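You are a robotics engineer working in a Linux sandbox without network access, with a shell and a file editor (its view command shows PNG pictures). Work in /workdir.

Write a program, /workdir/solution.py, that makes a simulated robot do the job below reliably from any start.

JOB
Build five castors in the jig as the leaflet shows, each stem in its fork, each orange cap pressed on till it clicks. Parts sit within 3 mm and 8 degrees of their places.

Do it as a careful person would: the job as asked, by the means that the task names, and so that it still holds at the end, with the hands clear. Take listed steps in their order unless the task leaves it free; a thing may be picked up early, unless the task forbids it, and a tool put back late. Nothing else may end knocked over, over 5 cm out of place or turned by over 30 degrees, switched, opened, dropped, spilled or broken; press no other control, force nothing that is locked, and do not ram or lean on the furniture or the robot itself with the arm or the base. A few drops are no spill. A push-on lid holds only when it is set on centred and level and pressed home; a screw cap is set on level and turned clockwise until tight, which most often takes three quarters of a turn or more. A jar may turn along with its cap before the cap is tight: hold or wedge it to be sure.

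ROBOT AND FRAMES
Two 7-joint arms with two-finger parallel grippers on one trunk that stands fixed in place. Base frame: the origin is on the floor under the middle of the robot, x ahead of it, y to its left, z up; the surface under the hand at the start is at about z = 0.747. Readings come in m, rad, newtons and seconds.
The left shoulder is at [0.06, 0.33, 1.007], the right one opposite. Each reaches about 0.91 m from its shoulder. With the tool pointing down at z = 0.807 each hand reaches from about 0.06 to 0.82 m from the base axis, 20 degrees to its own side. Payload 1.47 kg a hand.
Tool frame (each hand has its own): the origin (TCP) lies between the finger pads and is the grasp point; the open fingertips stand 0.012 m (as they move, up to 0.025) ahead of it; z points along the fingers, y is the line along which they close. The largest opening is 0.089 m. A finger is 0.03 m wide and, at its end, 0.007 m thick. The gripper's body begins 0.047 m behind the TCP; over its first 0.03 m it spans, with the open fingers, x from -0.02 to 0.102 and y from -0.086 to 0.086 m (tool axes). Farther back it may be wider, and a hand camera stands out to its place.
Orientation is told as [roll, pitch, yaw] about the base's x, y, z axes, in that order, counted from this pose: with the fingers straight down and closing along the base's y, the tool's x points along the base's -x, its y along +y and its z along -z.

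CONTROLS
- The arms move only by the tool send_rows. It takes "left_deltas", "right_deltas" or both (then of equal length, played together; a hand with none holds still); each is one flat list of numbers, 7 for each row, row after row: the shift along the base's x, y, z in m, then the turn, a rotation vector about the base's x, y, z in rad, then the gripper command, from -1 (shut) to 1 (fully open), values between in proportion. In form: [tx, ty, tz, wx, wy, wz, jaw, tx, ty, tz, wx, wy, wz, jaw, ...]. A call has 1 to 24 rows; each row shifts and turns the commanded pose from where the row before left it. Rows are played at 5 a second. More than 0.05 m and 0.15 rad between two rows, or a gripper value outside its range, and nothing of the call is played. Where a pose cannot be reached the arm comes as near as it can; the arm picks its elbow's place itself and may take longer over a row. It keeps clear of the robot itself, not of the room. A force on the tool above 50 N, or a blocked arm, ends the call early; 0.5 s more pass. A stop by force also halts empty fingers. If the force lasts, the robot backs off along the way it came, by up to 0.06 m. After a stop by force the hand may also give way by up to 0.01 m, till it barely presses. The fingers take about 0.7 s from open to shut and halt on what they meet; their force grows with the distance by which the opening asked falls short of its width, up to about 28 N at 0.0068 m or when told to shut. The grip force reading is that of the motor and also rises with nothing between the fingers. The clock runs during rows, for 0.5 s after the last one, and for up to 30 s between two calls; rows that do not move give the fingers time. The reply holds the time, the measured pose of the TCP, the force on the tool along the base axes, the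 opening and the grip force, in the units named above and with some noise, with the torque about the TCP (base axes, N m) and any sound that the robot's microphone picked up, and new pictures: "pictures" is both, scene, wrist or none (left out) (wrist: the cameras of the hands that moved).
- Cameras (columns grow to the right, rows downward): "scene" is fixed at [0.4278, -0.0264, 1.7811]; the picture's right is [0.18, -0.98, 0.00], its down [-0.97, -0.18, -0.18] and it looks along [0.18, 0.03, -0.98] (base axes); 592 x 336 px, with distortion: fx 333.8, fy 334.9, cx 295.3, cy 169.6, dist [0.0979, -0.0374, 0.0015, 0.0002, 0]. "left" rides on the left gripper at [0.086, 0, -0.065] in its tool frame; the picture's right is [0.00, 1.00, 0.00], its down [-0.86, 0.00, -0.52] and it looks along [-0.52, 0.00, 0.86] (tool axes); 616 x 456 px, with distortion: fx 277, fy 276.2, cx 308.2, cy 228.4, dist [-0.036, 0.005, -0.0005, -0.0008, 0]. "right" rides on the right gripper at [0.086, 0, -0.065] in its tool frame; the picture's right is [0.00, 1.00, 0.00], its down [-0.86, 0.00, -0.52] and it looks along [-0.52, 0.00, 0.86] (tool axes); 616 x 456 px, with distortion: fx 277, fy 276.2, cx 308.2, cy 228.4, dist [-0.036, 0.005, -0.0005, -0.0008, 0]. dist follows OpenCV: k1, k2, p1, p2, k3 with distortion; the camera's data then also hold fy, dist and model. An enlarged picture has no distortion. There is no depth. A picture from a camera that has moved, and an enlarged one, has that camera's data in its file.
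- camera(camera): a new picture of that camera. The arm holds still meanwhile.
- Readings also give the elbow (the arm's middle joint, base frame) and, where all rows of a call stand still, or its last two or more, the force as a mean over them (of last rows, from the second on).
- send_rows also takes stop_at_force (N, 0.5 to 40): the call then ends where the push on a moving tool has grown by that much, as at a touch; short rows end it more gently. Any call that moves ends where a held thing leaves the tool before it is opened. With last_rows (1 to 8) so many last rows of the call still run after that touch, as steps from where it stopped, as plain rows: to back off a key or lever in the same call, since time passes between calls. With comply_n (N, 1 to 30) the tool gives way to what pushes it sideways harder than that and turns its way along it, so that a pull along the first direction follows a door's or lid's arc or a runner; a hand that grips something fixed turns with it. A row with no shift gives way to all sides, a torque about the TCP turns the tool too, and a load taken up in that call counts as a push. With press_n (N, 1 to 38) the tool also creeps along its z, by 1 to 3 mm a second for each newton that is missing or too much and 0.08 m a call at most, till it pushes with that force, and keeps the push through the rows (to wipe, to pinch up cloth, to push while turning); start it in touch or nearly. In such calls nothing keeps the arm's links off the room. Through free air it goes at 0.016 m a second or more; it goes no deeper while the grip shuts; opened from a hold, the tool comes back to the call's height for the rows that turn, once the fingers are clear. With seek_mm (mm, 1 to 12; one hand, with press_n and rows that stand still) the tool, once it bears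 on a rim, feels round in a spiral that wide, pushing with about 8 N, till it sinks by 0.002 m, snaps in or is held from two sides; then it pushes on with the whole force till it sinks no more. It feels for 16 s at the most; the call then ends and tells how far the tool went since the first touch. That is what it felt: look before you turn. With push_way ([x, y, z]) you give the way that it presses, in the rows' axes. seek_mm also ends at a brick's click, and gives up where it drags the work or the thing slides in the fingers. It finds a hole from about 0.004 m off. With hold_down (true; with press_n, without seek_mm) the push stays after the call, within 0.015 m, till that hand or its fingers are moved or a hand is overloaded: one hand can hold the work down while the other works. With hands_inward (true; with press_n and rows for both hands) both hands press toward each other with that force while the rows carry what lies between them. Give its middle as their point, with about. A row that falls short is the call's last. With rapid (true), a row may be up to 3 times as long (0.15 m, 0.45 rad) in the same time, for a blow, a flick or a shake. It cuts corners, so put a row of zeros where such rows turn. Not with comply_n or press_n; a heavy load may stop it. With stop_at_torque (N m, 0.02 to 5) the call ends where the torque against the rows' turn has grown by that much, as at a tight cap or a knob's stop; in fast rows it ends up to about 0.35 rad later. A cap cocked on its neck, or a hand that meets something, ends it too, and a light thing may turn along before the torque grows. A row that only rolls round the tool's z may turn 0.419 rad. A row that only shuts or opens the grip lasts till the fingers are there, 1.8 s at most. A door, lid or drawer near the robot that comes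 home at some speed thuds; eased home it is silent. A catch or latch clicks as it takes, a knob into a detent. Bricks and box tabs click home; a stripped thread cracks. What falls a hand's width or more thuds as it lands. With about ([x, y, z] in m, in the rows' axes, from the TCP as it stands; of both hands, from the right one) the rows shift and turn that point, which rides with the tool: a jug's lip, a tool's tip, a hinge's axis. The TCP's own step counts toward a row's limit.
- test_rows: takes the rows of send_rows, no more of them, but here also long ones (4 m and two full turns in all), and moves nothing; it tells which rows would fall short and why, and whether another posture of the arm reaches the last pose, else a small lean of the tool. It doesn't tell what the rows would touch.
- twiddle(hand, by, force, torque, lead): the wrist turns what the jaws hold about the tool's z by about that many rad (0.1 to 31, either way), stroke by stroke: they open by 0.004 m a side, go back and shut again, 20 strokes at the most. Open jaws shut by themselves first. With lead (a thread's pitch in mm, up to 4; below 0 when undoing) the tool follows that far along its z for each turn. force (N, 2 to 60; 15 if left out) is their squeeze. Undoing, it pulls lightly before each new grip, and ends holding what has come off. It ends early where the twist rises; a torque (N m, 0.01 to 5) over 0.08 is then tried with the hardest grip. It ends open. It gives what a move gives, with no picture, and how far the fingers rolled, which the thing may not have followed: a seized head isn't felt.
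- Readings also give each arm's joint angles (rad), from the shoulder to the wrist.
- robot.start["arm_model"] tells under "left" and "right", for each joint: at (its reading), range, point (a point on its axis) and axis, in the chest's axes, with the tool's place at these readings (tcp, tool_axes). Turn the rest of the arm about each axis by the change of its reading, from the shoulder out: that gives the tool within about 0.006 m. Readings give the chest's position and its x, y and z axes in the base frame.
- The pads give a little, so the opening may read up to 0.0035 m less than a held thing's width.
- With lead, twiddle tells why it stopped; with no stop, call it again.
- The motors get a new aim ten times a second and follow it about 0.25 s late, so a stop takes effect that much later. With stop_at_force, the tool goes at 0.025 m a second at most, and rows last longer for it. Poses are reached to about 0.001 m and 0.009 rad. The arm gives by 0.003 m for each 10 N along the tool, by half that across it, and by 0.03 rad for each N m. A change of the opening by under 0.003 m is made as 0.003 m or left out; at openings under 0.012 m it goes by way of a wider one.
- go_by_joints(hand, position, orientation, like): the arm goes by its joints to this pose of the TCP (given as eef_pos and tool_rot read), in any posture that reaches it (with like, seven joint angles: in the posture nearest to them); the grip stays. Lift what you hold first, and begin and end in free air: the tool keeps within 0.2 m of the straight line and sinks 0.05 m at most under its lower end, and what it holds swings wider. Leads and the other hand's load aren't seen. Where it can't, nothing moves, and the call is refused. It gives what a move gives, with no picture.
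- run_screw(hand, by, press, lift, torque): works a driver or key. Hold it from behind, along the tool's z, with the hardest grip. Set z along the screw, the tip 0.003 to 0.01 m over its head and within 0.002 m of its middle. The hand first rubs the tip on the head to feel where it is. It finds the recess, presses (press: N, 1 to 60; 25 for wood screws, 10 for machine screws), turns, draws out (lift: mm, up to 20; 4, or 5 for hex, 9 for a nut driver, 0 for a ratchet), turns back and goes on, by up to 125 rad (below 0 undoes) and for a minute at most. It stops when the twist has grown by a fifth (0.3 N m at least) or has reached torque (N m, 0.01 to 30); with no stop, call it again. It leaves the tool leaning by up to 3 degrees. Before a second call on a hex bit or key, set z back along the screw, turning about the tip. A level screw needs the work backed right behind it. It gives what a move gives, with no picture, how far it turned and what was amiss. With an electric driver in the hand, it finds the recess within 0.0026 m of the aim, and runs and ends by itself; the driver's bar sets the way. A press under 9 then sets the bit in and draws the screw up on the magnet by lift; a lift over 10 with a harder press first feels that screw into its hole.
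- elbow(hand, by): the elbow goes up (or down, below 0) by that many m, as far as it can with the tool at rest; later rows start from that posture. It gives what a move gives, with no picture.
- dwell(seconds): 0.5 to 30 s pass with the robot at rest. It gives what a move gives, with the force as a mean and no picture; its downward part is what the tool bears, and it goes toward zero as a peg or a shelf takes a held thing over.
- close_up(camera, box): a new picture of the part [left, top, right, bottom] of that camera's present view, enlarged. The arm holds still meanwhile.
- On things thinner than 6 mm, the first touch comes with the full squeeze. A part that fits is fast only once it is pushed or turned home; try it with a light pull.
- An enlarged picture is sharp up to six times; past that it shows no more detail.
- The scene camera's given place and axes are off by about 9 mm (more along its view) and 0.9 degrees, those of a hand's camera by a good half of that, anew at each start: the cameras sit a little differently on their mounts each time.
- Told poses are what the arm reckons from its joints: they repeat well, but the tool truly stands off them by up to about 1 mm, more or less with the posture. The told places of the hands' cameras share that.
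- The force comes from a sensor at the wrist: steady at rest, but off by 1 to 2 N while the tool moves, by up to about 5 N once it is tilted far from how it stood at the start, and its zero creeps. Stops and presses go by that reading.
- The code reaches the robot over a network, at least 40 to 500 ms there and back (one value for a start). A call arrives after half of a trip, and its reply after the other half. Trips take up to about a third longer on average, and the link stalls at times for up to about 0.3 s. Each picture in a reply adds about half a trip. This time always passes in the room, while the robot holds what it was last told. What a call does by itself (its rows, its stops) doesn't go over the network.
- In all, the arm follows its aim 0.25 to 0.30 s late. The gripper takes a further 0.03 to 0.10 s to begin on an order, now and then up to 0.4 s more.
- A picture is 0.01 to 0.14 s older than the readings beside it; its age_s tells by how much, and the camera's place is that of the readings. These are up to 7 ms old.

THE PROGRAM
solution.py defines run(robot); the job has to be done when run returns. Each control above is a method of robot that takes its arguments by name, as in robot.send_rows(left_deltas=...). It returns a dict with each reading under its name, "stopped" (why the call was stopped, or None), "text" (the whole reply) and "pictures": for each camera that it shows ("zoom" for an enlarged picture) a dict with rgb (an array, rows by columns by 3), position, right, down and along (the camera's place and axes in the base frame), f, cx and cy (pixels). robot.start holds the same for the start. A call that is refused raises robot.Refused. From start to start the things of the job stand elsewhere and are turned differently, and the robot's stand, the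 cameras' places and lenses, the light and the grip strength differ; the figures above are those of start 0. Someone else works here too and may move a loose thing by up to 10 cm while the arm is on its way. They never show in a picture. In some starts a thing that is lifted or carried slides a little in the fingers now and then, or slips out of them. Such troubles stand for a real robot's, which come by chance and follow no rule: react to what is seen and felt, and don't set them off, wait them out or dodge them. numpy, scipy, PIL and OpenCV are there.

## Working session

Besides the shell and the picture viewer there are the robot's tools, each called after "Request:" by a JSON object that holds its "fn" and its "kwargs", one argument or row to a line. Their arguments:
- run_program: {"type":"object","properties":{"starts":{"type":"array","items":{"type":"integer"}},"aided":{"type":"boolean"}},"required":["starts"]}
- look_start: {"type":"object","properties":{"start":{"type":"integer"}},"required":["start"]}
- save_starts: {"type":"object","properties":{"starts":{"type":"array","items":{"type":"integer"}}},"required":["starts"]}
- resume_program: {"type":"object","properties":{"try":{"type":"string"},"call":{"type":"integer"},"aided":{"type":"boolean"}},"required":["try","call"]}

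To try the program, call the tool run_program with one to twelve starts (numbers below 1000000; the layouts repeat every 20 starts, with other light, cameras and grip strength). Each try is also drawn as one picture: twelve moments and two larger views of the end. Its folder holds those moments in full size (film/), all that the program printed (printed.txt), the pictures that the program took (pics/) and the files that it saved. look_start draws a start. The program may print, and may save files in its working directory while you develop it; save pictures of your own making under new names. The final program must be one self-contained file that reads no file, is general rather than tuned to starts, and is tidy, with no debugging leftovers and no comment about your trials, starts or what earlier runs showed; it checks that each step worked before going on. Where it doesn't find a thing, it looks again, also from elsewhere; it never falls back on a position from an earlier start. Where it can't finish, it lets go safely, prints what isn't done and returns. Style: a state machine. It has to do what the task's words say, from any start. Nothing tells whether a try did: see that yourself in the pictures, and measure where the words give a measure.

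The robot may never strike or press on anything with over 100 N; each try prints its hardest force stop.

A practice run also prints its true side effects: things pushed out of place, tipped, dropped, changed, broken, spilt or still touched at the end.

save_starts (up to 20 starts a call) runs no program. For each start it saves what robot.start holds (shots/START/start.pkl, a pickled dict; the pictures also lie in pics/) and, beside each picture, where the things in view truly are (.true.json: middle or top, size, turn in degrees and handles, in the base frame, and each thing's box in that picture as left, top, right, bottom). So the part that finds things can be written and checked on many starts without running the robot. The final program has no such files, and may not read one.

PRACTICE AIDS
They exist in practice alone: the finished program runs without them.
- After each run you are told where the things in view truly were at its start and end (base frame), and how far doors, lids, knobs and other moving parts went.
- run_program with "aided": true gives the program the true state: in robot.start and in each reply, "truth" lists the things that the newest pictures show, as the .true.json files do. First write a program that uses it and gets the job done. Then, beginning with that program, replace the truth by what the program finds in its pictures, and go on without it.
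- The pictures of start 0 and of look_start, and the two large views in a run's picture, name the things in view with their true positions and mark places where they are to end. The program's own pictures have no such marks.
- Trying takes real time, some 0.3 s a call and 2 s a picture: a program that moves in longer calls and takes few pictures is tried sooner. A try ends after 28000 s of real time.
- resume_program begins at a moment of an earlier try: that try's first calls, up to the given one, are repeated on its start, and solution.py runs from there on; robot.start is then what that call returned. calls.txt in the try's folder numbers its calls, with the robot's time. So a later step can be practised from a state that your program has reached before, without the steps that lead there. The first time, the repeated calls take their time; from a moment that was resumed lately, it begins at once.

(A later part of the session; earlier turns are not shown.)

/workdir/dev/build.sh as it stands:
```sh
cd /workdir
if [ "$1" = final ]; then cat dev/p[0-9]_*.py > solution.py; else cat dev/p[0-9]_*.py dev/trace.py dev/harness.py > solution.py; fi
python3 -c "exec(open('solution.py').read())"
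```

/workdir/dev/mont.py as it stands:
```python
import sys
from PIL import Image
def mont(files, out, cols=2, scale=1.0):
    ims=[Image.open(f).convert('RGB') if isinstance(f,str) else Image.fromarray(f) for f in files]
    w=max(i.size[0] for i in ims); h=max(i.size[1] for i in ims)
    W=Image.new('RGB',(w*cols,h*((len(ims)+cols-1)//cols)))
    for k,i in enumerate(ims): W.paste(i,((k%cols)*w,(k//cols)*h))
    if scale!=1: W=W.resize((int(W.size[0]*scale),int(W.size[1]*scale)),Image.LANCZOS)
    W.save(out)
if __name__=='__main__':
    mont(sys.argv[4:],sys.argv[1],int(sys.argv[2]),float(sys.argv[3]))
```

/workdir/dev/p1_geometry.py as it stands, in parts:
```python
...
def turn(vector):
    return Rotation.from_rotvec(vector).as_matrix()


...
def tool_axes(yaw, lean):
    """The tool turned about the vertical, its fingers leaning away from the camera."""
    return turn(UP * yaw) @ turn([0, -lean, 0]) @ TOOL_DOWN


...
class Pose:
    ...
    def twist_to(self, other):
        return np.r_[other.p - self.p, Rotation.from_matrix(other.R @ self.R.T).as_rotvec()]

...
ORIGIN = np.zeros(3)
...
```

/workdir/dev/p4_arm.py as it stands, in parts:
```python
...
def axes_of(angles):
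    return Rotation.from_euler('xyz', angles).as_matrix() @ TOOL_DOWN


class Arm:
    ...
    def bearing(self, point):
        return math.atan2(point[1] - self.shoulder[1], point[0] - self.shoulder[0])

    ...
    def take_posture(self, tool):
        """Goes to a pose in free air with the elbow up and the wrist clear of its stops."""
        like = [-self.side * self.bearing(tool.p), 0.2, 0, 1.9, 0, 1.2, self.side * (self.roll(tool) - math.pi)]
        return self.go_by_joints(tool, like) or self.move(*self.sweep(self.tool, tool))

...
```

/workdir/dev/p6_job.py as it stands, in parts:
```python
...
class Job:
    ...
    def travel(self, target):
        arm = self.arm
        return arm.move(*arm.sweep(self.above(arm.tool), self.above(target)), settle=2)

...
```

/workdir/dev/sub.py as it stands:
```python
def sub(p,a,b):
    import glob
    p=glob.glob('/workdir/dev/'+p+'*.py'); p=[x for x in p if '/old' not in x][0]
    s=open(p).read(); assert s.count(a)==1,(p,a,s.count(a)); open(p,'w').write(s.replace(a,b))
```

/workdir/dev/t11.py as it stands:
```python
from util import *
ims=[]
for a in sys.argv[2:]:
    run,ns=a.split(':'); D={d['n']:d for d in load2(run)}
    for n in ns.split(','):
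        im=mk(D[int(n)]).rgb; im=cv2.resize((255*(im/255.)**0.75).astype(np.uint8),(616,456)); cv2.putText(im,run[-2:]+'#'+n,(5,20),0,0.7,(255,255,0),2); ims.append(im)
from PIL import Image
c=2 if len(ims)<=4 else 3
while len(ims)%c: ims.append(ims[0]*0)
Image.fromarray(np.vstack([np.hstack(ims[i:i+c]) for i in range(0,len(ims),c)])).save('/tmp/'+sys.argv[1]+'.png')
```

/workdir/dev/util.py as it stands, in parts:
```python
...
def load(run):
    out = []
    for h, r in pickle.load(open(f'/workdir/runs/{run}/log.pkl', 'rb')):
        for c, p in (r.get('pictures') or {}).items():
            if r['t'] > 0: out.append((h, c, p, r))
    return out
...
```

Request:
{"fn": "resume_program", "kwargs": {
  "try": "009_start26",
  "call": 127,
  "aided": true
}}

```text
start 26: the program ran to its end; ended at 400 s after 77 calls; force stops 0; side effects: none; picture: runs/013_start26/film.png
truly, at the start (base frame, m): axle wheel middle [0.503, 0.153, 0.777], turned -91.0 degrees; castor body middle [0.496, -0.218, 0.767], turned -180.0 degrees; plain wheel middle [0.5, 0.239, 0.756], turned -92.0 degrees; axle wheel middle [0.573, 0.153, 0.777], turned -89.0 degrees; castor body middle [0.576, -0.218, 0.767], turned -180.0 degrees; plain wheel middle [0.57, 0.242, 0.756], turned -99.0 degrees; axle wheel middle [0.67, 0.162, 0.777], turned -90.0 degrees; castor body middle [0.656, -0.218, 0.767], turned -180.0 degrees; plain wheel middle [0.66, 0.238, 0.756], turned -94.0 degrees; axle wheel middle [0.747, 0.16, 0.777], turned -85.0 degrees; castor body middle [0.736, -0.218, 0.767], turned -180.0 degrees; plain wheel middle [0.734, 0.24, 0.756], turned -72.0 degrees; axle wheel middle [0.815, 0.163, 0.777], turned -90.0 degrees; castor body middle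 [0.816, -0.218, 0.767], turned -180.0 degrees; plain wheel middle [0.816, 0.252, 0.756], turned -84.0 degrees; axle cap middle [0.543, -0.291, 0.753], turned -102.0 degrees
truly, at the end (base frame, m): axle wheel middle [0.505, -0.105, 0.781], turned -115.0 degrees; castor body middle [0.525, 0.067, 0.777], turned -90.0 degrees; plain wheel middle [0.5, 0.239, 0.756], turned -92.0 degrees; axle wheel middle [0.61, -0.063, 0.781], turned -105.0 degrees; castor body middle [0.526, -0.103, 0.777], turned -89.0 degrees; plain wheel middle [0.57, 0.242, 0.756], turned -99.0 degrees; axle wheel middle [0.505, -0.02, 0.781], turned -114.0 degrees; castor body middle [0.656, -0.218, 0.767], turned -180.0 degrees; plain wheel middle [0.66, 0.238, 0.756], turned -94.0 degrees; axle wheel middle [0.61, 0.022, 0.781], turned -100.0 degrees; castor body middle [0.736, -0.218, 0.767], turned -180.0 degrees; plain wheel middle [0.734, 0.24, 0.756], turned -72.0 degrees; axle wheel middle [0.505, 0.066, 0.781], turned -98.0 degrees; castor body middle [0.816, -0.218, 0.767], turned -180.0 degrees; plain wheel middle [0.816, 0.252, 0.756], turned -84.0 degrees; axle cap middle [0.543, -0.291, 0.753], turned -102.0 degrees
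```

```bash
cd /workdir && cut -c1-260 runs/013_start26/out.txt | head -50
```

```text
  search #4 bbbccccc [[562, -205], [634, 3], [708, -197], [680, -189]] [('castor ', [0.556, -0.21, 0.764], 165)]
  inspect #10 [ 562. -205.] ['b [ 538 -219  759] t165 s0.81', 'b [ 538 -219  759] t166 s0.73'] [('castor ', [0.556, -0.21, 0.764], 165)] [1, 1, 2, 1, 1]
   REFUSED go_by_joints it found no way there; nothing moved
   REFUSED go_by_joints it found no way there; nothing moved
   REFUSED go_by_joints it found no way there; nothing moved
   REFUSED go_by_joints it found no way there; nothing moved
   REFUSED go_by_joints it found no way there; nothing moved
   #15 Rb4 l2.54 s0.75 t164 z-8.9 hand over #32 PUT_DOWN None
body: laid down, to be taken anew
  inspect #42 [377.  21.] ['b [381  18 751] t165 s0.92', 'b [381  18 751] t165 s0.92'] [('castor ', [0.367, 0.003, 0.756], 165)] [1, 1, 2, 1, 1]
   REFUSED go_by_joints it found no way there; nothing moved
   REFUSED go_by_joints it found no way there; nothing moved
   #48 Lb0 l2.82 s0.79 t165 z-17.0 hand over #69 CARRY (0.8785266457680251, array([ 0.002 ,  0.0012,  0.0007, -0.0103, -0.    , -0.0018]))
#48 Lb0 l2.82 s0.79 t165 z-17.0 sl6.2 0.80/0.87 [-1  0 -1  1 16 10] sh0.2 v0.71
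```

```bash
cd /workdir && python3 - <<'E'
import pickle,numpy as np
L=pickle.load(open('runs/013_start26/log.pkl','rb'))
for n,(name,kw,r) in enumerate(L):
    if 15<n<36 or 48<n<72:
        h=kw.get('hand') or ('left' if 'left_deltas' in kw else 'right' if 'right_deltas' in kw else kw.get('camera'))
        if name=='go_by_joints': print(n,h,np.round(kw['position'],3),np.round(kw['orientation'],2),r.get('refused') or (r['t'],r[h+'_joint angles']))
        elif name=='send_rows': print(n,h,r['t'],r[h+'_eef_pos'],r[h+'_tool_rot'],r[h+'_finger_gap'],r[h+'_force'],r['stopped'])
        else: print(n,name,h)
E
ls runs/013_start26/film; cd dev; python3 t11.py a 013_start26:58,60,67,71
```

```text
16 right 271.2 [0.5927, -0.1726, 0.7897] [0.213, 0.25, 0.597] 0.0221 [-0.3, 0.0, 0.4] None
17 right 272.4 [0.5926, -0.1726, 0.7897] [0.213, 0.25, 0.597] 0.0108 [-0.3, -0.2, 0.4] None
18 close_up right
19 right 274.0 [0.5925, -0.1729, 0.8106] [0.212, 0.248, 0.597] 0.0108 [-0.3, 0.1, -0.1] None
20 right 279.5 [0.5071, -0.1179, 0.8969] [0.211, 0.251, -2.92] 0.0108 [-0.4, 0.1, -0.3] None
21 right 284.9 [0.4131, -0.0574, 0.9279] [0.211, 0.251, 0.098] 0.0103 [0.0, 0.1, -0.2] None
22 right 286.9 [0.3978, -0.0485, 0.9334] [0.211, 0.253, 0.6] 0.0103 [-0.3, -0.4, -0.3] None
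23 left 288.1 [0.511, 0.4941, 0.9769] [0.002, 0.004, 0.944] 0.0665 [-0.5, 0.0, -0.5] None
24 right [ 0.348 -0.032  0.983] [-1.1  -0.86  2.77] it found no way there; nothing moved
25 right [ 0.378 -0.032  1.   ] [-0.46 -1.28  2.19] it found no way there; nothing moved
26 right [ 0.33  -0.032  0.954] [-1.29 -0.38  2.88] it found no way there; nothing moved
27 right [ 0.413 -0.032  1.001] [ 1.14 -1.17  0.65] it found no way there; nothing moved
28 right [ 0.328 -0.032  0.919] [-1.41  0.1   2.9 ] it found no way there; nothing moved
29 left 289.4 [0.511, 0.4941, 0.9769] [0.002, 0.004, 0.944] 0.0665 [-0.6, 0.1, -0.5] None
30 left 290.8 [0.5104, 0.4942, 1.0572] [0.002, 0.004, 0.942] 0.0665 [-0.6, 0.1, -0.6] None
31 left [0.511 0.494 0.977] [0.   0.   0.95] (291.9, [-0.257, 0.03, -0.094, 1.977, 0.003, 1.136, -2.541])
32 right [ 0.397 -0.049  0.932] [0.   0.   2.78] (298.1, [0.466, -0.066, 0.223, 2.217, 0.017, 0.99, 1.045])
33 right 301.4 [0.3622, -0.0177, 0.9115] [-0.002, -0.4, -2.307] 0.0103 [-0.2, -0.3, -0.2] None
34 right 306.0 [0.3626, -0.0177, 0.8166] [-0.002, -0.398, -2.3] 0.0103 [-0.3, -0.5, 1.4] None
35 right 307.0 [0.3625, -0.0177, 0.8164] [-0.002, -0.398, -2.3] 0.0324 [-0.3, 0.0, 0.0] None
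49 left 354.5 [0.3582, -0.0377, 0.7801] [-0.065, -0.033, 0.913] 0.0245 [-0.7, 0.0, -0.5] None
50 left 355.8 [0.3581, -0.0376, 0.7801] [-0.063, -0.034, 0.913] 0.0103 [-0.7, 0.2, -0.4] None
51 close_up left
52 left 357.3 [0.3577, -0.0375, 0.8004] [-0.063, -0.032, 0.913] 0.0103 [-0.8, -0.1, -0.8] None
53 left 359.3 [0.3959, 0.05, 0.9324] [-0.065, -0.031, 0.913] 0.0103 [-1.2, -0.1, -0.6] None
54 right 360.6 [0.5097, -0.495, 0.9773] [0.003, -0.003, 0.249] 0.066 [-0.1, -0.2, 0.0] None
55 left [0.448 0.026 0.969] [1.32 0.86 2.95] it found no way there; nothing moved
56 left [0.459 0.026 0.94 ] [1.42 0.36 3.01] it found no way there; nothing moved
57 left [0.424 0.026 0.989] [0.93 1.33 2.59] (364.5, [1.888, -1.286, -1.44, 2.639, 0.6, 0.12, -1.749])
58 right [ 0.354 -0.076  0.911] [-1.37  0.79 -3.08] (369.3, [1.569, -1.461, -1.813, 2.913, -0.113, 0.147, -0.913])
59 camera right
60 right 371.1 [0.3914, -0.0541, 0.9439] [-1.368, 0.791, -3.077] 0.066 [-0.2, -0.6, -0.2] None
61 camera right
62 right 372.6 [0.3935, -0.0433, 0.9431] [-1.368, 0.793, -3.077] 0.066 [0.0, -0.7, -0.1] None
63 right 375.4 [0.3962, -0.0146, 0.9386] [-1.36, 0.787, -3.068] 0.066 [0.0, -0.6, -0.1] None
64 right 377.0 [0.396, -0.0147, 0.9394] [-1.355, 0.794, -3.066] 0.0521 [-0.3, -1.6, 1.5] None
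65 left 378.0 [0.4246, 0.0257, 0.9894] [0.942, 1.334, 2.604] 0.0245 [-0.7, 1.1, 0.1] None
66 left 379.4 [0.4172, 0.1045, 1.0008] [0.937, 1.333, 2.6] 0.0245 [-0.8, 0.8, -0.1] None
67 left [0.511 0.494 0.977] [0.   0.   0.95] (382.5, [-0.318, 0.031, -0.033, 1.976, 0.005, 1.136, -2.543])
68 close_up right
69 right [ 0.397 -0.049  0.932] [0.   0.   2.78] (386.5, [0.679, -0.066, 0.016, 2.217, 0.002, 0.988, 1.059])
70 right 388.5 [0.5082, -0.1021, 0.8586] [-0.004, -0.005, 2.541] 0.0516 [-0.2, -0.4, 0.1] None
71 close_up right
00_217s.png
01_230s.png
02_244s.png
03_261s.png
04_279s.png
05_298s.png
06_317s.png
07_338s.png
08_357s.png
09_377s.png
10_397s.png
11_400s.pngTraceback (most recent call last):
  File "/workdir/dev/t11.py", line 6, in <module>
    im=mk(D[int(n)]).rgb; im=cv2.resize((255*(im/255.)**0.75).astype(np.uint8),(616,456)); cv2.putText(im,run[-2:]+'#'+n,(5,20),0,0.7,(255,255,0),2); ims.append(im)
          ~^^^^^^^^
KeyError: 58
```

View /workdir/runs/013_start26/film.png

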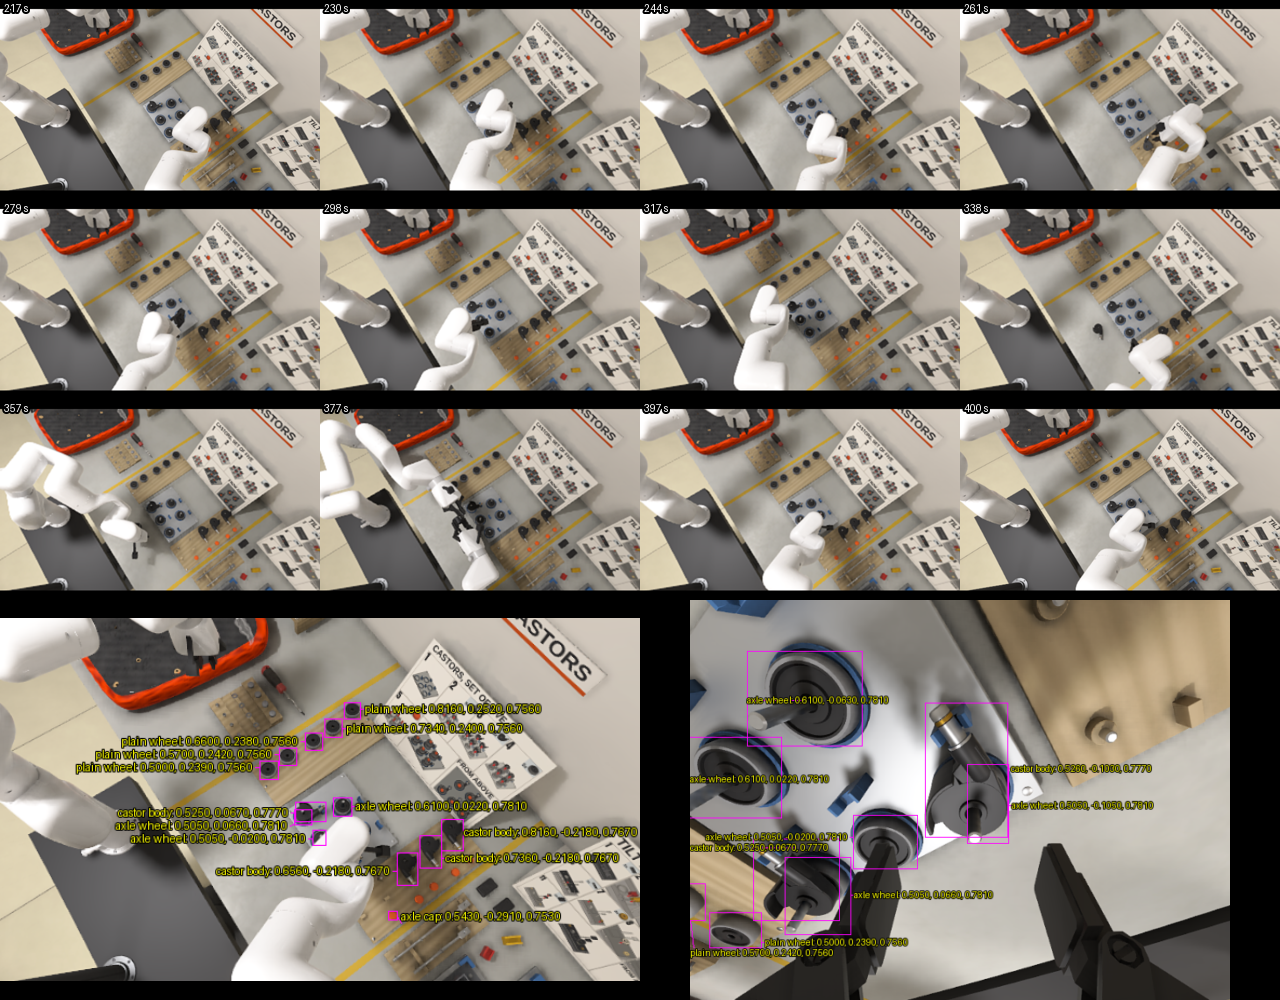

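```bash
cd /workdir/dev && cat > kin.py <<'E'
from util import *
S=pickle.load(open('/workdir/runs/013_start26/log.pkl','rb'))[0][2]
chest=Pose(np.array(S['chest position']),np.array(S['chest axes']).T)
def fk(h,q,pts=False):
    m=S['arm_model'][h]; T=chest; out=[]
    for a,p,ax,qq in zip(m['at'],m['point'],m['axis'],q):
        out.append(T(p)); R=turn(np.array(ax)*(qq-a)); T=T@Pose(p-R@np.array(p),R)
    t=T@Pose(np.array(m['tcp']),np.array(m['tool_axes']).T)
    return (t,out) if pts else t
def ik(h,tool,like,w=0.02):
    rg=np.array(S['arm_model'][h]['range'])
    r=least_squares(lambda q:np.r_[fk(h,q).twist_to(tool)*[10,10,10,1,1,1],w*(q-like)],np.clip(like,rg[:,0]+.01,rg[:,1]-.01),bounds=(rg[:,0],rg[:,1]))
    return r.x,np.linalg.norm(r.fun[:6])
if __name__=='__main__':
    for h in ('right','left'):
        for q in ([0.2,0.4,0,2.0,-1.3,1.4,0],[0.2,0.4,0,2.0,1.3,1.4,0],[0,0.2,0,1.9,0,1.2,0]):
            t=fk(h,q); print(h,q,t.p,'z',t.R[:,2],'x',t.R[:,0])
    L=pickle.load(open('/workdir/runs/013_start26/log.pkl','rb'))
    for n in (24,25,26,27,28,55,56,57,58):
        kw=L[n][1]; t=Pose(np.array(kw['position']),axes_of(kw['orientation']))
        for s5 in (-1.3,1.3):
            best=min((ik(kw['hand'],t,np.array([0.2,0,0,2.0,s5,1.4,j7])) for j7 in (-2,0,2)),key=lambda r:round(r[1],2)+0.001*abs(r[0][6]))
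            print(n,kw['hand'],'z',t.R[:,2].round(2),'x',t.R[:,0].round(2),best[0].round(2),round(best[1],3))
E
python3 kin.py
```

```text
right [0.2, 0.4, 0, 2.0, -1.3, 1.4, 0] [ 0.5787 -0.4513  0.9282] z [ 0.1105 -0.9464 -0.3035] x [ 0.6526  0.2994 -0.696 ]
right [0.2, 0.4, 0, 2.0, 1.3, 1.4, 0] [ 0.4906 -0.0163  0.9284] z [-0.2667  0.9148 -0.3033] x [ 0.7176 -0.0216 -0.6961]
right [0, 0.2, 0, 1.9, 0, 1.2, 0] [ 0.5404 -0.33    0.9218] z [-0.1579  0.0001 -0.9875] x [ 0.9875 -0.0001 -0.1579]
left [0.2, 0.4, 0, 2.0, -1.3, 1.4, 0] [0.5789 0.4511 0.9283] z [ 0.1107  0.9464 -0.3035] x [ 0.6526 -0.2995 -0.696 ]
left [0.2, 0.4, 0, 2.0, 1.3, 1.4, 0] [0.4906 0.0162 0.9282] z [-0.2668 -0.9148 -0.3033] x [ 0.7177  0.0214 -0.696 ]
left [0, 0.2, 0, 1.9, 0, 1.2, 0] [0.5405 0.3299 0.9218] z [-0.1579 -0.0001 -0.9875] x [ 0.9875 -0.0002 -0.1579]
24 right z [ 0.    0.95 -0.3 ] x [ 0.61 -0.24 -0.76] [ 0.39 -0.33 -0.06  2.71  1.58  1.11  0.16] 0.002
24 right z [ 0.    0.95 -0.3 ] x [ 0.61 -0.24 -0.76] [ 0.25 -0.34  0.07  2.71  1.6   1.16  0.15] 0.001
25 right z [-0.14  0.95 -0.26] x [ 0.17 -0.24 -0.96] [ 0.3  -0.15 -0.07  2.51  1.43  1.32  0.67] 0.001
25 right z [-0.14  0.95 -0.26] x [ 0.17 -0.24 -0.96] [ 0.19 -0.15  0.03  2.51  1.44  1.34  0.67] 0.001
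26 right z [ 0.14  0.95 -0.26] x [ 0.9  -0.24 -0.37] [ 0.28 -0.4   0.14  2.87  1.87  1.07 -0.5 ] 0.003
26 right z [ 0.14  0.95 -0.26] x [ 0.9  -0.24 -0.37] [ 0.17 -0.41  0.25  2.87  1.89  1.11 -0.48] 0.002
27 right z [-0.25  0.95 -0.16] x [-0.31 -0.24 -0.92] [0.12 0.09 0.04 2.31 1.39 1.52 1.11] 0.001
27 right z [-0.25  0.95 -0.16] x [-0.31 -0.24 -0.92] [ 0.18  0.09 -0.02  2.31  1.39  1.52  1.11] 0.0
28 right z [ 0.25  0.95 -0.16] x [ 0.97 -0.24  0.1 ] [-0.74 -1.57  1.84  3.06 -3.05  1.96 -0.2 ] 0.003
28 right z [ 0.25  0.95 -0.16] x [ 0.97 -0.24  0.1 ] [ 0.14 -0.25  0.29  2.94  2.15  1.2  -1.26] 0.002
55 left z [ 0.   -0.99 -0.16] x [ 0.64 -0.12  0.76] [-0.44  0.71  0.62  2.1  -1.77 -1.05  1.17] 0.001
55 left z [ 0.   -0.99 -0.16] x [ 0.64 -0.12  0.76] [ 0.2   0.09  0.    2.4   1.63  1.32 -1.78] 0.001
56 left z [-0.08 -0.99 -0.14] x [ 0.93 -0.12  0.36] [ 0.01  0.26  0.17  2.29  1.55  1.36 -1.33] 0.002
56 left z [-0.08 -0.99 -0.14] x [ 0.93 -0.12  0.36] [ 0.17  0.25  0.01  2.29  1.57  1.4  -1.33] 0.002
57 left z [ 0.08 -0.99 -0.14] x [ 0.2  -0.12  0.97] [-0.36  0.52  0.51  2.31 -1.54 -1.15  0.54] 0.002
57 left z [ 0.08 -0.99 -0.14] x [ 0.2  -0.12  0.97] [ 0.21 -0.07  0.03  2.53  1.73  1.26 -2.28] 0.001
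58 right z [ 0.08  0.99 -0.14] x [0.7  0.05 0.71] [-0.85  0.85  0.75  2.57 -1.76 -0.88  0.76] 0.001
58 right z [ 0.08  0.99 -0.14] x [0.7  0.05 0.71] [ 0.14 -0.03 -0.05  2.77  1.67  1.37 -1.97] 0.001
```

```bash
cd /workdir/dev && python3 - <<'E'
from sub import sub
sub('p4_','[0.2, 0.4, 0, 2.0, -1.3, 1.4, 0]','[0.2, 0.1, 0, 2.3, 1.5, 1.4, 0]')
sub('p6_','MEETING_POINT = np.array([-0.15, 0.02, 0.18])','MEETING_POINT = np.array([-0.13, 0.02, 0.17])')
sub('p6_',"        self.travel(Pose(point + [0, giver.side * 0.05, 0], giver.tool.R))\n","        self.travel(giver.waiting_pose(point))\n")
sub('p6_',"keeper.take_posture(Pose(point + [0, keeper.side * 0.05, 0], tool_axes(keeper.bearing(point) + 2, 0)))","keeper.take_posture(keeper.waiting_pose(point))")
sub('p4_','''    def resting_pose(self):
''','''    def waiting_pose(self, point):
        return Pose(point + [0, self.side * 0.05, 0], tool_axes(self.bearing(point) + 2.5, 0))

    def resting_pose(self):
''')
sub('p5_','''    """The lean of the tool that holds a part the most upright, and the tilt that remains."""
    tilt, lean = min((Pose(ORIGIN, tool_axes(0, lean) @ held.R).tilt, lean) for lean in np.arange(-0.9, 0.41, 0.05))
    return lean, tilt
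''','''    """The lean of the tool that holds a part upright enough to fall right, else flat on its back,
    and the part's tilt then."""
    options = [(Pose(ORIGIN, tool_axes(0, lean) @ held.R).tilt, lean) for lean in np.arange(-0.9, 0.41, 0.05)]
    tilt, lean = min(options) if min(options)[0] < math.pi / 2 else max(options)
    return lean, tilt
''')
E
cd .. && sh dev/build.sh
```

```text
(no output)
```

Request:
{"fn": "run_program", "kwargs": {
  "starts": [32,33,34,35,36,37],
  "aided": true
}}

```text
start 32: the program ran to its end; ended at 848 s after 394 calls; force stops 0; side effects: none; picture: runs/014_start32/film.png
truly, at the start (base frame, m): axle wheel middle [0.495, 0.163, 0.777], turned -90.0 degrees; castor body middle [0.496, -0.218, 0.767], turned -180.0 degrees; plain wheel middle [0.493, 0.241, 0.756], turned -86.0 degrees; axle wheel middle [0.567, 0.171, 0.777], turned -96.0 degrees; castor body middle [0.576, -0.218, 0.767], turned -180.0 degrees; plain wheel middle [0.563, 0.245, 0.756], turned -97.0 degrees; axle wheel middle [0.656, 0.16, 0.777], turned -100.0 degrees; castor body middle [0.656, -0.218, 0.767], turned -180.0 degrees; plain wheel middle [0.645, 0.25, 0.756], turned -96.0 degrees; axle wheel middle [0.742, 0.155, 0.777], turned -87.0 degrees; castor body middle [0.736, -0.218, 0.767], turned -180.0 degrees; plain wheel middle [0.734, 0.223, 0.756], turned -89.0 degrees; axle wheel middle [0.81, 0.175, 0.777], turned -94.0 degrees; castor body middle [0.816, -0.218, 0.767], turned -180.0 degrees; plain wheel middle [0.807, 0.248, 0.756], turned -76.0 degrees; axle cap middle [0.544, -0.29, 0.753], turned -105.0 degrees
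truly, at the end (base frame, m): axle wheel middle [0.505, -0.105, 0.781], turned -94.0 degrees; castor body middle [0.526, 0.067, 0.777], turned -90.0 degrees; plain wheel middle [0.506, -0.105, 0.794], turned -80.0 degrees; axle wheel middle [0.61, -0.063, 0.781], turned -92.0 degrees; castor body middle [0.631, 0.024, 0.777], turned -90.0 degrees; plain wheel middle [0.61, -0.063, 0.794], turned -105.0 degrees; axle wheel middle [0.506, -0.02, 0.781], turned -103.0 degrees; castor body middle [0.526, -0.018, 0.777], turned -90.0 degrees; plain wheel middle [0.506, -0.019, 0.794], turned -99.0 degrees; axle wheel middle [0.611, 0.023, 0.781], turned -104.0 degrees; castor body middle [0.63, -0.062, 0.777], turned -90.0 degrees; plain wheel middle [0.61, 0.023, 0.794], turned -82.0 degrees; axle wheel middle [0.505, 0.066, 0.781], turned -98.0 degrees; castor body middle [0.526, -0.103, 0.777], turned -89.0 degrees; plain wheel middle [0.505, 0.066, 0.794], turned -61.0 degrees; axle cap middle [0.505, 0.066, 0.808], turned -40.0 degrees

start 33: the program ran to its end; ended at 2100 s after 572 calls; force stops 0; side effects: none; picture: runs/014_start33/film.png
truly, at the start (base frame, m): axle wheel middle [0.498, 0.164, 0.777], turned -88.0 degrees; castor body middle [0.496, -0.218, 0.767], turned -180.0 degrees; plain wheel middle [0.489, 0.249, 0.756], turned -86.0 degrees; axle wheel middle [0.586, 0.176, 0.777], turned -84.0 degrees; castor body middle [0.576, -0.218, 0.767], turned -180.0 degrees; plain wheel middle [0.573, 0.251, 0.756], turned -85.0 degrees; axle wheel middle [0.667, 0.177, 0.777], turned -91.0 degrees; castor body middle [0.656, -0.218, 0.767], turned -180.0 degrees; plain wheel middle [0.659, 0.248, 0.756], turned -93.0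 degrees; axle wheel middle [0.745, 0.152, 0.777], turned -89.0 degrees; castor body middle [0.736, -0.218, 0.767], turned -180.0 degrees; plain wheel middle [0.735, 0.238, 0.756], turned -91.0 degrees; axle wheel middle [0.815, 0.163, 0.777], turned -90.0 degrees; castor body middle [0.816, -0.218, 0.767], turned -180.0 degrees; plain wheel middle [0.818, 0.245, 0.756], turned -91.0 degrees; axle cap middle [0.522, -0.293, 0.753], turned -107.0 degrees
truly, at the end (base frame, m): axle wheel middle [0.505, -0.104, 0.781], turned -116.0 degrees; castor body middle [0.526, 0.067, 0.777], turned -90.0 degrees; plain wheel middle [0.489, 0.249, 0.756], turned -86.0 degrees; axle wheel middle [0.609, -0.062, 0.781], turned -103.0 degrees; castor body middle [0.569, -0.08, 0.768], turned -93.0 degrees; plain wheel middle [0.573, 0.251, 0.756], turned -85.0 degrees; axle wheel middle [0.505, -0.019, 0.781], turned -114.0 degrees; castor body middle [0.63, 0.024, 0.777], turned -91.0 degrees; plain wheel middle [0.659, 0.248, 0.756], turned -93.0 degrees; axle wheel middle [0.61, 0.023, 0.781], turned -104.0 degrees; castor body middle [0.525, -0.018, 0.777], turned -90.0 degrees; plain wheel middle [0.735, 0.238, 0.756], turned -91.0 degrees; axle wheel middle [0.505, 0.066, 0.781], turned -98.0 degrees; castor body middle [0.629, -0.061, 0.777], turned -91.0 degrees; plain wheel middle [0.818, 0.245, 0.756], turned -91.0 degrees; axle cap middle [0.522, -0.293, 0.753], turned -107.0 degrees

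start 34: the program ran to its end; ended at 2262 s after 846 calls; force stops 1, the hardest at 50 N; side effects: none; picture: runs/014_start34/film.png
truly, at the start (base frame, m): axle wheel middle [0.501, 0.169, 0.777], turned -84.0 degrees; castor body middle [0.496, -0.218, 0.767], turned -180.0 degrees; plain wheel middle [0.497, 0.24, 0.756], turned -93.0 degrees; axle wheel middle [0.585, 0.153, 0.777], turned -92.0 degrees; castor body middle [0.576, -0.218, 0.767], turned -180.0 degrees; plain wheel middle [0.576, 0.221, 0.756], turned -93.0 degrees; axle wheel middle [0.663, 0.166, 0.777], turned -100.0 degrees; castor body middle [0.656, -0.218, 0.767], turned -180.0 degrees; plain wheel middle [0.661, 0.244, 0.756], turned -90.0 degrees; axle wheel middle [0.743, 0.159, 0.777], turned -93.0 degrees; castor body middle [0.736, -0.218, 0.767], turned -180.0 degrees; plain wheel middle [0.737, 0.229, 0.756], turned -89.0 degrees; axle wheel middle [0.815, 0.163, 0.777], turned -90.0 degrees; castor body middle [0.816, -0.218, 0.767], turned -180.0 degrees; plain wheel middle [0.809, 0.239, 0.756], turned -100.0 degrees; axle cap middle [0.495, -0.29, 0.753], turned -76.0 degrees
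truly, at the end (base frame, m): axle wheel middle [0.505, -0.105, 0.781], turned -92.0 degrees; castor body middle [0.526, 0.067, 0.777], turned -90.0 degrees; plain wheel middle [0.505, -0.105, 0.794], turned -99.0 degrees; axle wheel middle [0.61, -0.062, 0.781], turned -91.0 degrees; castor body middle [0.63, 0.024, 0.777], turned -90.0 degrees; plain wheel middle [0.61, -0.062, 0.794], turned -58.0 degrees; axle wheel middle [0.505, -0.02, 0.781], turned -108.0 degrees; castor body middle [0.525, -0.019, 0.777], turned -89.0 degrees; plain wheel middle [0.505, -0.02, 0.794], turned -88.0 degrees; axle wheel middle [0.61, 0.023, 0.781], turned -100.0 degrees; castor body middle [0.628, -0.053, 0.777], turned -69.0 degrees; plain wheel middle [0.61, 0.023, 0.794], turned -96.0 degrees; axle wheel middle [0.505, 0.066, 0.781], turned -46.0 degrees; castor body middle [0.525, -0.104, 0.777], turned -90.0 degrees; plain wheel middle [0.505, 0.066, 0.794], turned -91.0 degrees; axle cap middle [0.505, 0.066, 0.808], turned -7.0 degrees

start 35: the program ran to its end; ended at 818 s after 407 calls; force stops 0; side effects: none; picture: runs/014_start35/film.png
truly, at the start (base frame, m): axle wheel middle [0.499, 0.166, 0.777], turned -94.0 degrees; castor body middle [0.496, -0.218, 0.767], turned -180.0 degrees; plain wheel middle [0.499, 0.242, 0.756], turned -91.0 degrees; axle wheel middle [0.573, 0.159, 0.777], turned -85.0 degrees; castor body middle [0.576, -0.218, 0.767], turned -180.0 degrees; plain wheel middle [0.586, 0.239, 0.756], turned -100.0 degrees; axle wheel middle [0.663, 0.152, 0.777], turned -89.0 degrees; castor body middle [0.656, -0.218, 0.767], turned -180.0 degrees; plain wheel middle [0.664, 0.241, 0.756], turned -92.0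 degrees; axle wheel middle [0.739, 0.167, 0.777], turned -85.0 degrees; castor body middle [0.736, -0.218, 0.767], turned -180.0 degrees; plain wheel middle [0.747, 0.243, 0.756], turned -89.0 degrees; axle wheel middle [0.815, 0.163, 0.777], turned -90.0 degrees; castor body middle [0.816, -0.218, 0.767], turned -180.0 degrees; plain wheel middle [0.815, 0.243, 0.756], turned -90.0 degrees; axle cap middle [0.504, -0.305, 0.753], turned -98.0 degrees
truly, at the end (base frame, m): axle wheel middle [0.505, -0.104, 0.781], turned -121.0 degrees; castor body middle [0.526, 0.067, 0.777], turned -92.0 degrees; plain wheel middle [0.505, -0.104, 0.794], turned -81.0 degrees; axle wheel middle [0.61, -0.062, 0.781], turned -85.0 degrees; castor body middle [0.631, 0.025, 0.777], turned -90.0 degrees; plain wheel middle [0.61, -0.062, 0.794], turned -93.0 degrees; axle wheel middle [0.506, -0.02, 0.781], turned -103.0 degrees; castor body middle [0.526, -0.018, 0.777], turned -91.0 degrees; plain wheel middle [0.506, -0.02, 0.794], turned -93.0 degrees; axle wheel middle [0.61, 0.023, 0.781], turned -101.0 degrees; castor body middle [0.631, -0.061, 0.777], turned -91.0 degrees; plain wheel middle [0.611, 0.023, 0.794], turned -89.0 degrees; axle wheel middle [0.505, 0.066, 0.781], turned -97.0 degrees; castor body middle [0.526, -0.103, 0.777], turned -91.0 degrees; plain wheel middle [0.506, 0.066, 0.794], turned -81.0 degrees; axle cap middle [0.505, 0.066, 0.808], turned -57.0 degrees

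start 36: the program ran to its end; ended at 803 s after 384 calls; force stops 0; side effects: none; picture: runs/014_start36/film.png
truly, at the start (base frame, m): axle wheel middle [0.505, 0.163, 0.777], turned -96.0 degrees; castor body middle [0.496, -0.218, 0.767], turned -180.0 degrees; plain wheel middle [0.508, 0.237, 0.756], turned -88.0 degrees; axle wheel middle [0.577, 0.171, 0.777], turned -89.0 degrees; castor body middle [0.576, -0.218, 0.767], turned -180.0 degrees; plain wheel middle [0.575, 0.243, 0.756], turned -90.0 degrees; axle wheel middle [0.652, 0.176, 0.777], turned -93.0 degrees; castor body middle [0.656, -0.218, 0.767], turned -180.0 degrees; plain wheel middle [0.65, 0.247, 0.756], turned -91.0 degrees; axle wheel middle [0.733, 0.17, 0.777], turned -94.0 degrees; castor body middle [0.736, -0.218, 0.767], turned -180.0 degrees; plain wheel middle [0.723, 0.25, 0.756], turned -92.0 degrees; axle wheel middle [0.803, 0.176, 0.777], turned -88.0 degrees; castor body middle [0.816, -0.218, 0.767], turned -180.0 degrees; plain wheel middle [0.799, 0.245, 0.756], turned -96.0 degrees; axle cap middle [0.536, -0.288, 0.753], turned -85.0 degrees
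truly, at the end (base frame, m): axle wheel middle [0.505, -0.105, 0.781], turned -102.0 degrees; castor body middle [0.526, 0.066, 0.777], turned -90.0 degrees; plain wheel middle [0.505, -0.105, 0.794], turned -84.0 degrees; axle wheel middle [0.611, -0.062, 0.781], turned -92.0 degrees; castor body middle [0.631, 0.024, 0.777], turned -90.0 degrees; plain wheel middle [0.611, -0.062, 0.794], turned -83.0 degrees; axle wheel middle [0.505, -0.019, 0.781], turned -103.0 degrees; castor body middle [0.525, -0.018, 0.777], turned -90.0 degrees; plain wheel middle [0.505, -0.019, 0.794], turned -88.0 degrees; axle wheel middle [0.61, 0.023, 0.781], turned -110.0 degrees; castor body middle [0.631, -0.061, 0.777], turned -90.0 degrees; plain wheel middle [0.611, 0.023, 0.794], turned -93.0 degrees; axle wheel middle [0.505, 0.065, 0.781], turned -97.0 degrees; castor body middle [0.526, -0.103, 0.777], turned -90.0 degrees; plain wheel middle [0.505, 0.065, 0.794], turned -88.0 degrees; axle cap middle [0.505, 0.065, 0.808], turned -45.0 degrees

start 37: the program ran to its end; ended at 735 s after 385 calls; force stops 0; side effects: none; picture: runs/014_start37/film.png
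truly, at the start (base frame, m): axle wheel middle [0.486, 0.16, 0.777], turned -91.0 degrees; castor body middle [0.496, -0.218, 0.767], turned -180.0 degrees; plain wheel middle [0.5, 0.249, 0.756], turned -83.0 degrees; axle wheel middle [0.585, 0.167, 0.777], turned -93.0 degrees; castor body middle [0.576, -0.218, 0.767], turned -180.0 degrees; plain wheel middle [0.572, 0.248, 0.756], turned -87.0 degrees; axle wheel middle [0.663, 0.165, 0.777], turned -89.0 degrees; castor body middle [0.656, -0.218, 0.767], turned -180.0 degrees; plain wheel middle [0.656, 0.237, 0.756], turned -85.0 degrees; axle wheel middle [0.74, 0.166, 0.777], turned -85.0 degrees; castor body middle [0.736, -0.218, 0.767], turned -180.0 degrees; plain wheel middle [0.733, 0.246, 0.756], turned -85.0 degrees; axle wheel middle [0.81, 0.159, 0.777], turned -88.0 degrees; castor body middle [0.816, -0.218, 0.767], turned -180.0 degrees; plain wheel middle [0.806, 0.241, 0.756], turned -87.0 degrees; axle cap middle [0.528, -0.301, 0.753], turned -98.0 degrees
truly, at the end (base frame, m): axle wheel middle [0.505, -0.104, 0.781], turned -116.0 degrees; castor body middle [0.526, 0.067, 0.777], turned -91.0 degrees; plain wheel middle [0.506, -0.104, 0.794], turned -75.0 degrees; axle wheel middle [0.611, -0.062, 0.781], turned -110.0 degrees; castor body middle [0.631, 0.024, 0.777], turned -89.0 degrees; plain wheel middle [0.611, -0.062, 0.794], turned -79.0 degrees; axle wheel middle [0.505, -0.019, 0.781], turned -113.0 degrees; castor body middle [0.526, -0.018, 0.777], turned -90.0 degrees; plain wheel middle [0.506, -0.019, 0.794], turned -77.0 degrees; axle wheel middle [0.61, 0.023, 0.781], turned -83.0 degrees; castor body middle [0.631, -0.061, 0.777], turned -90.0 degrees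; plain wheel middle [0.61, 0.023, 0.794], turned -86.0 degrees; axle wheel middle [0.505, 0.066, 0.781], turned -97.0 degrees; castor body middle [0.526, -0.103, 0.777], turned -90.0 degrees; plain wheel middle [0.505, 0.066, 0.794], turned -71.0 degrees; axle cap middle [0.505, 0.066, 0.808], turned -59.0 degrees
```

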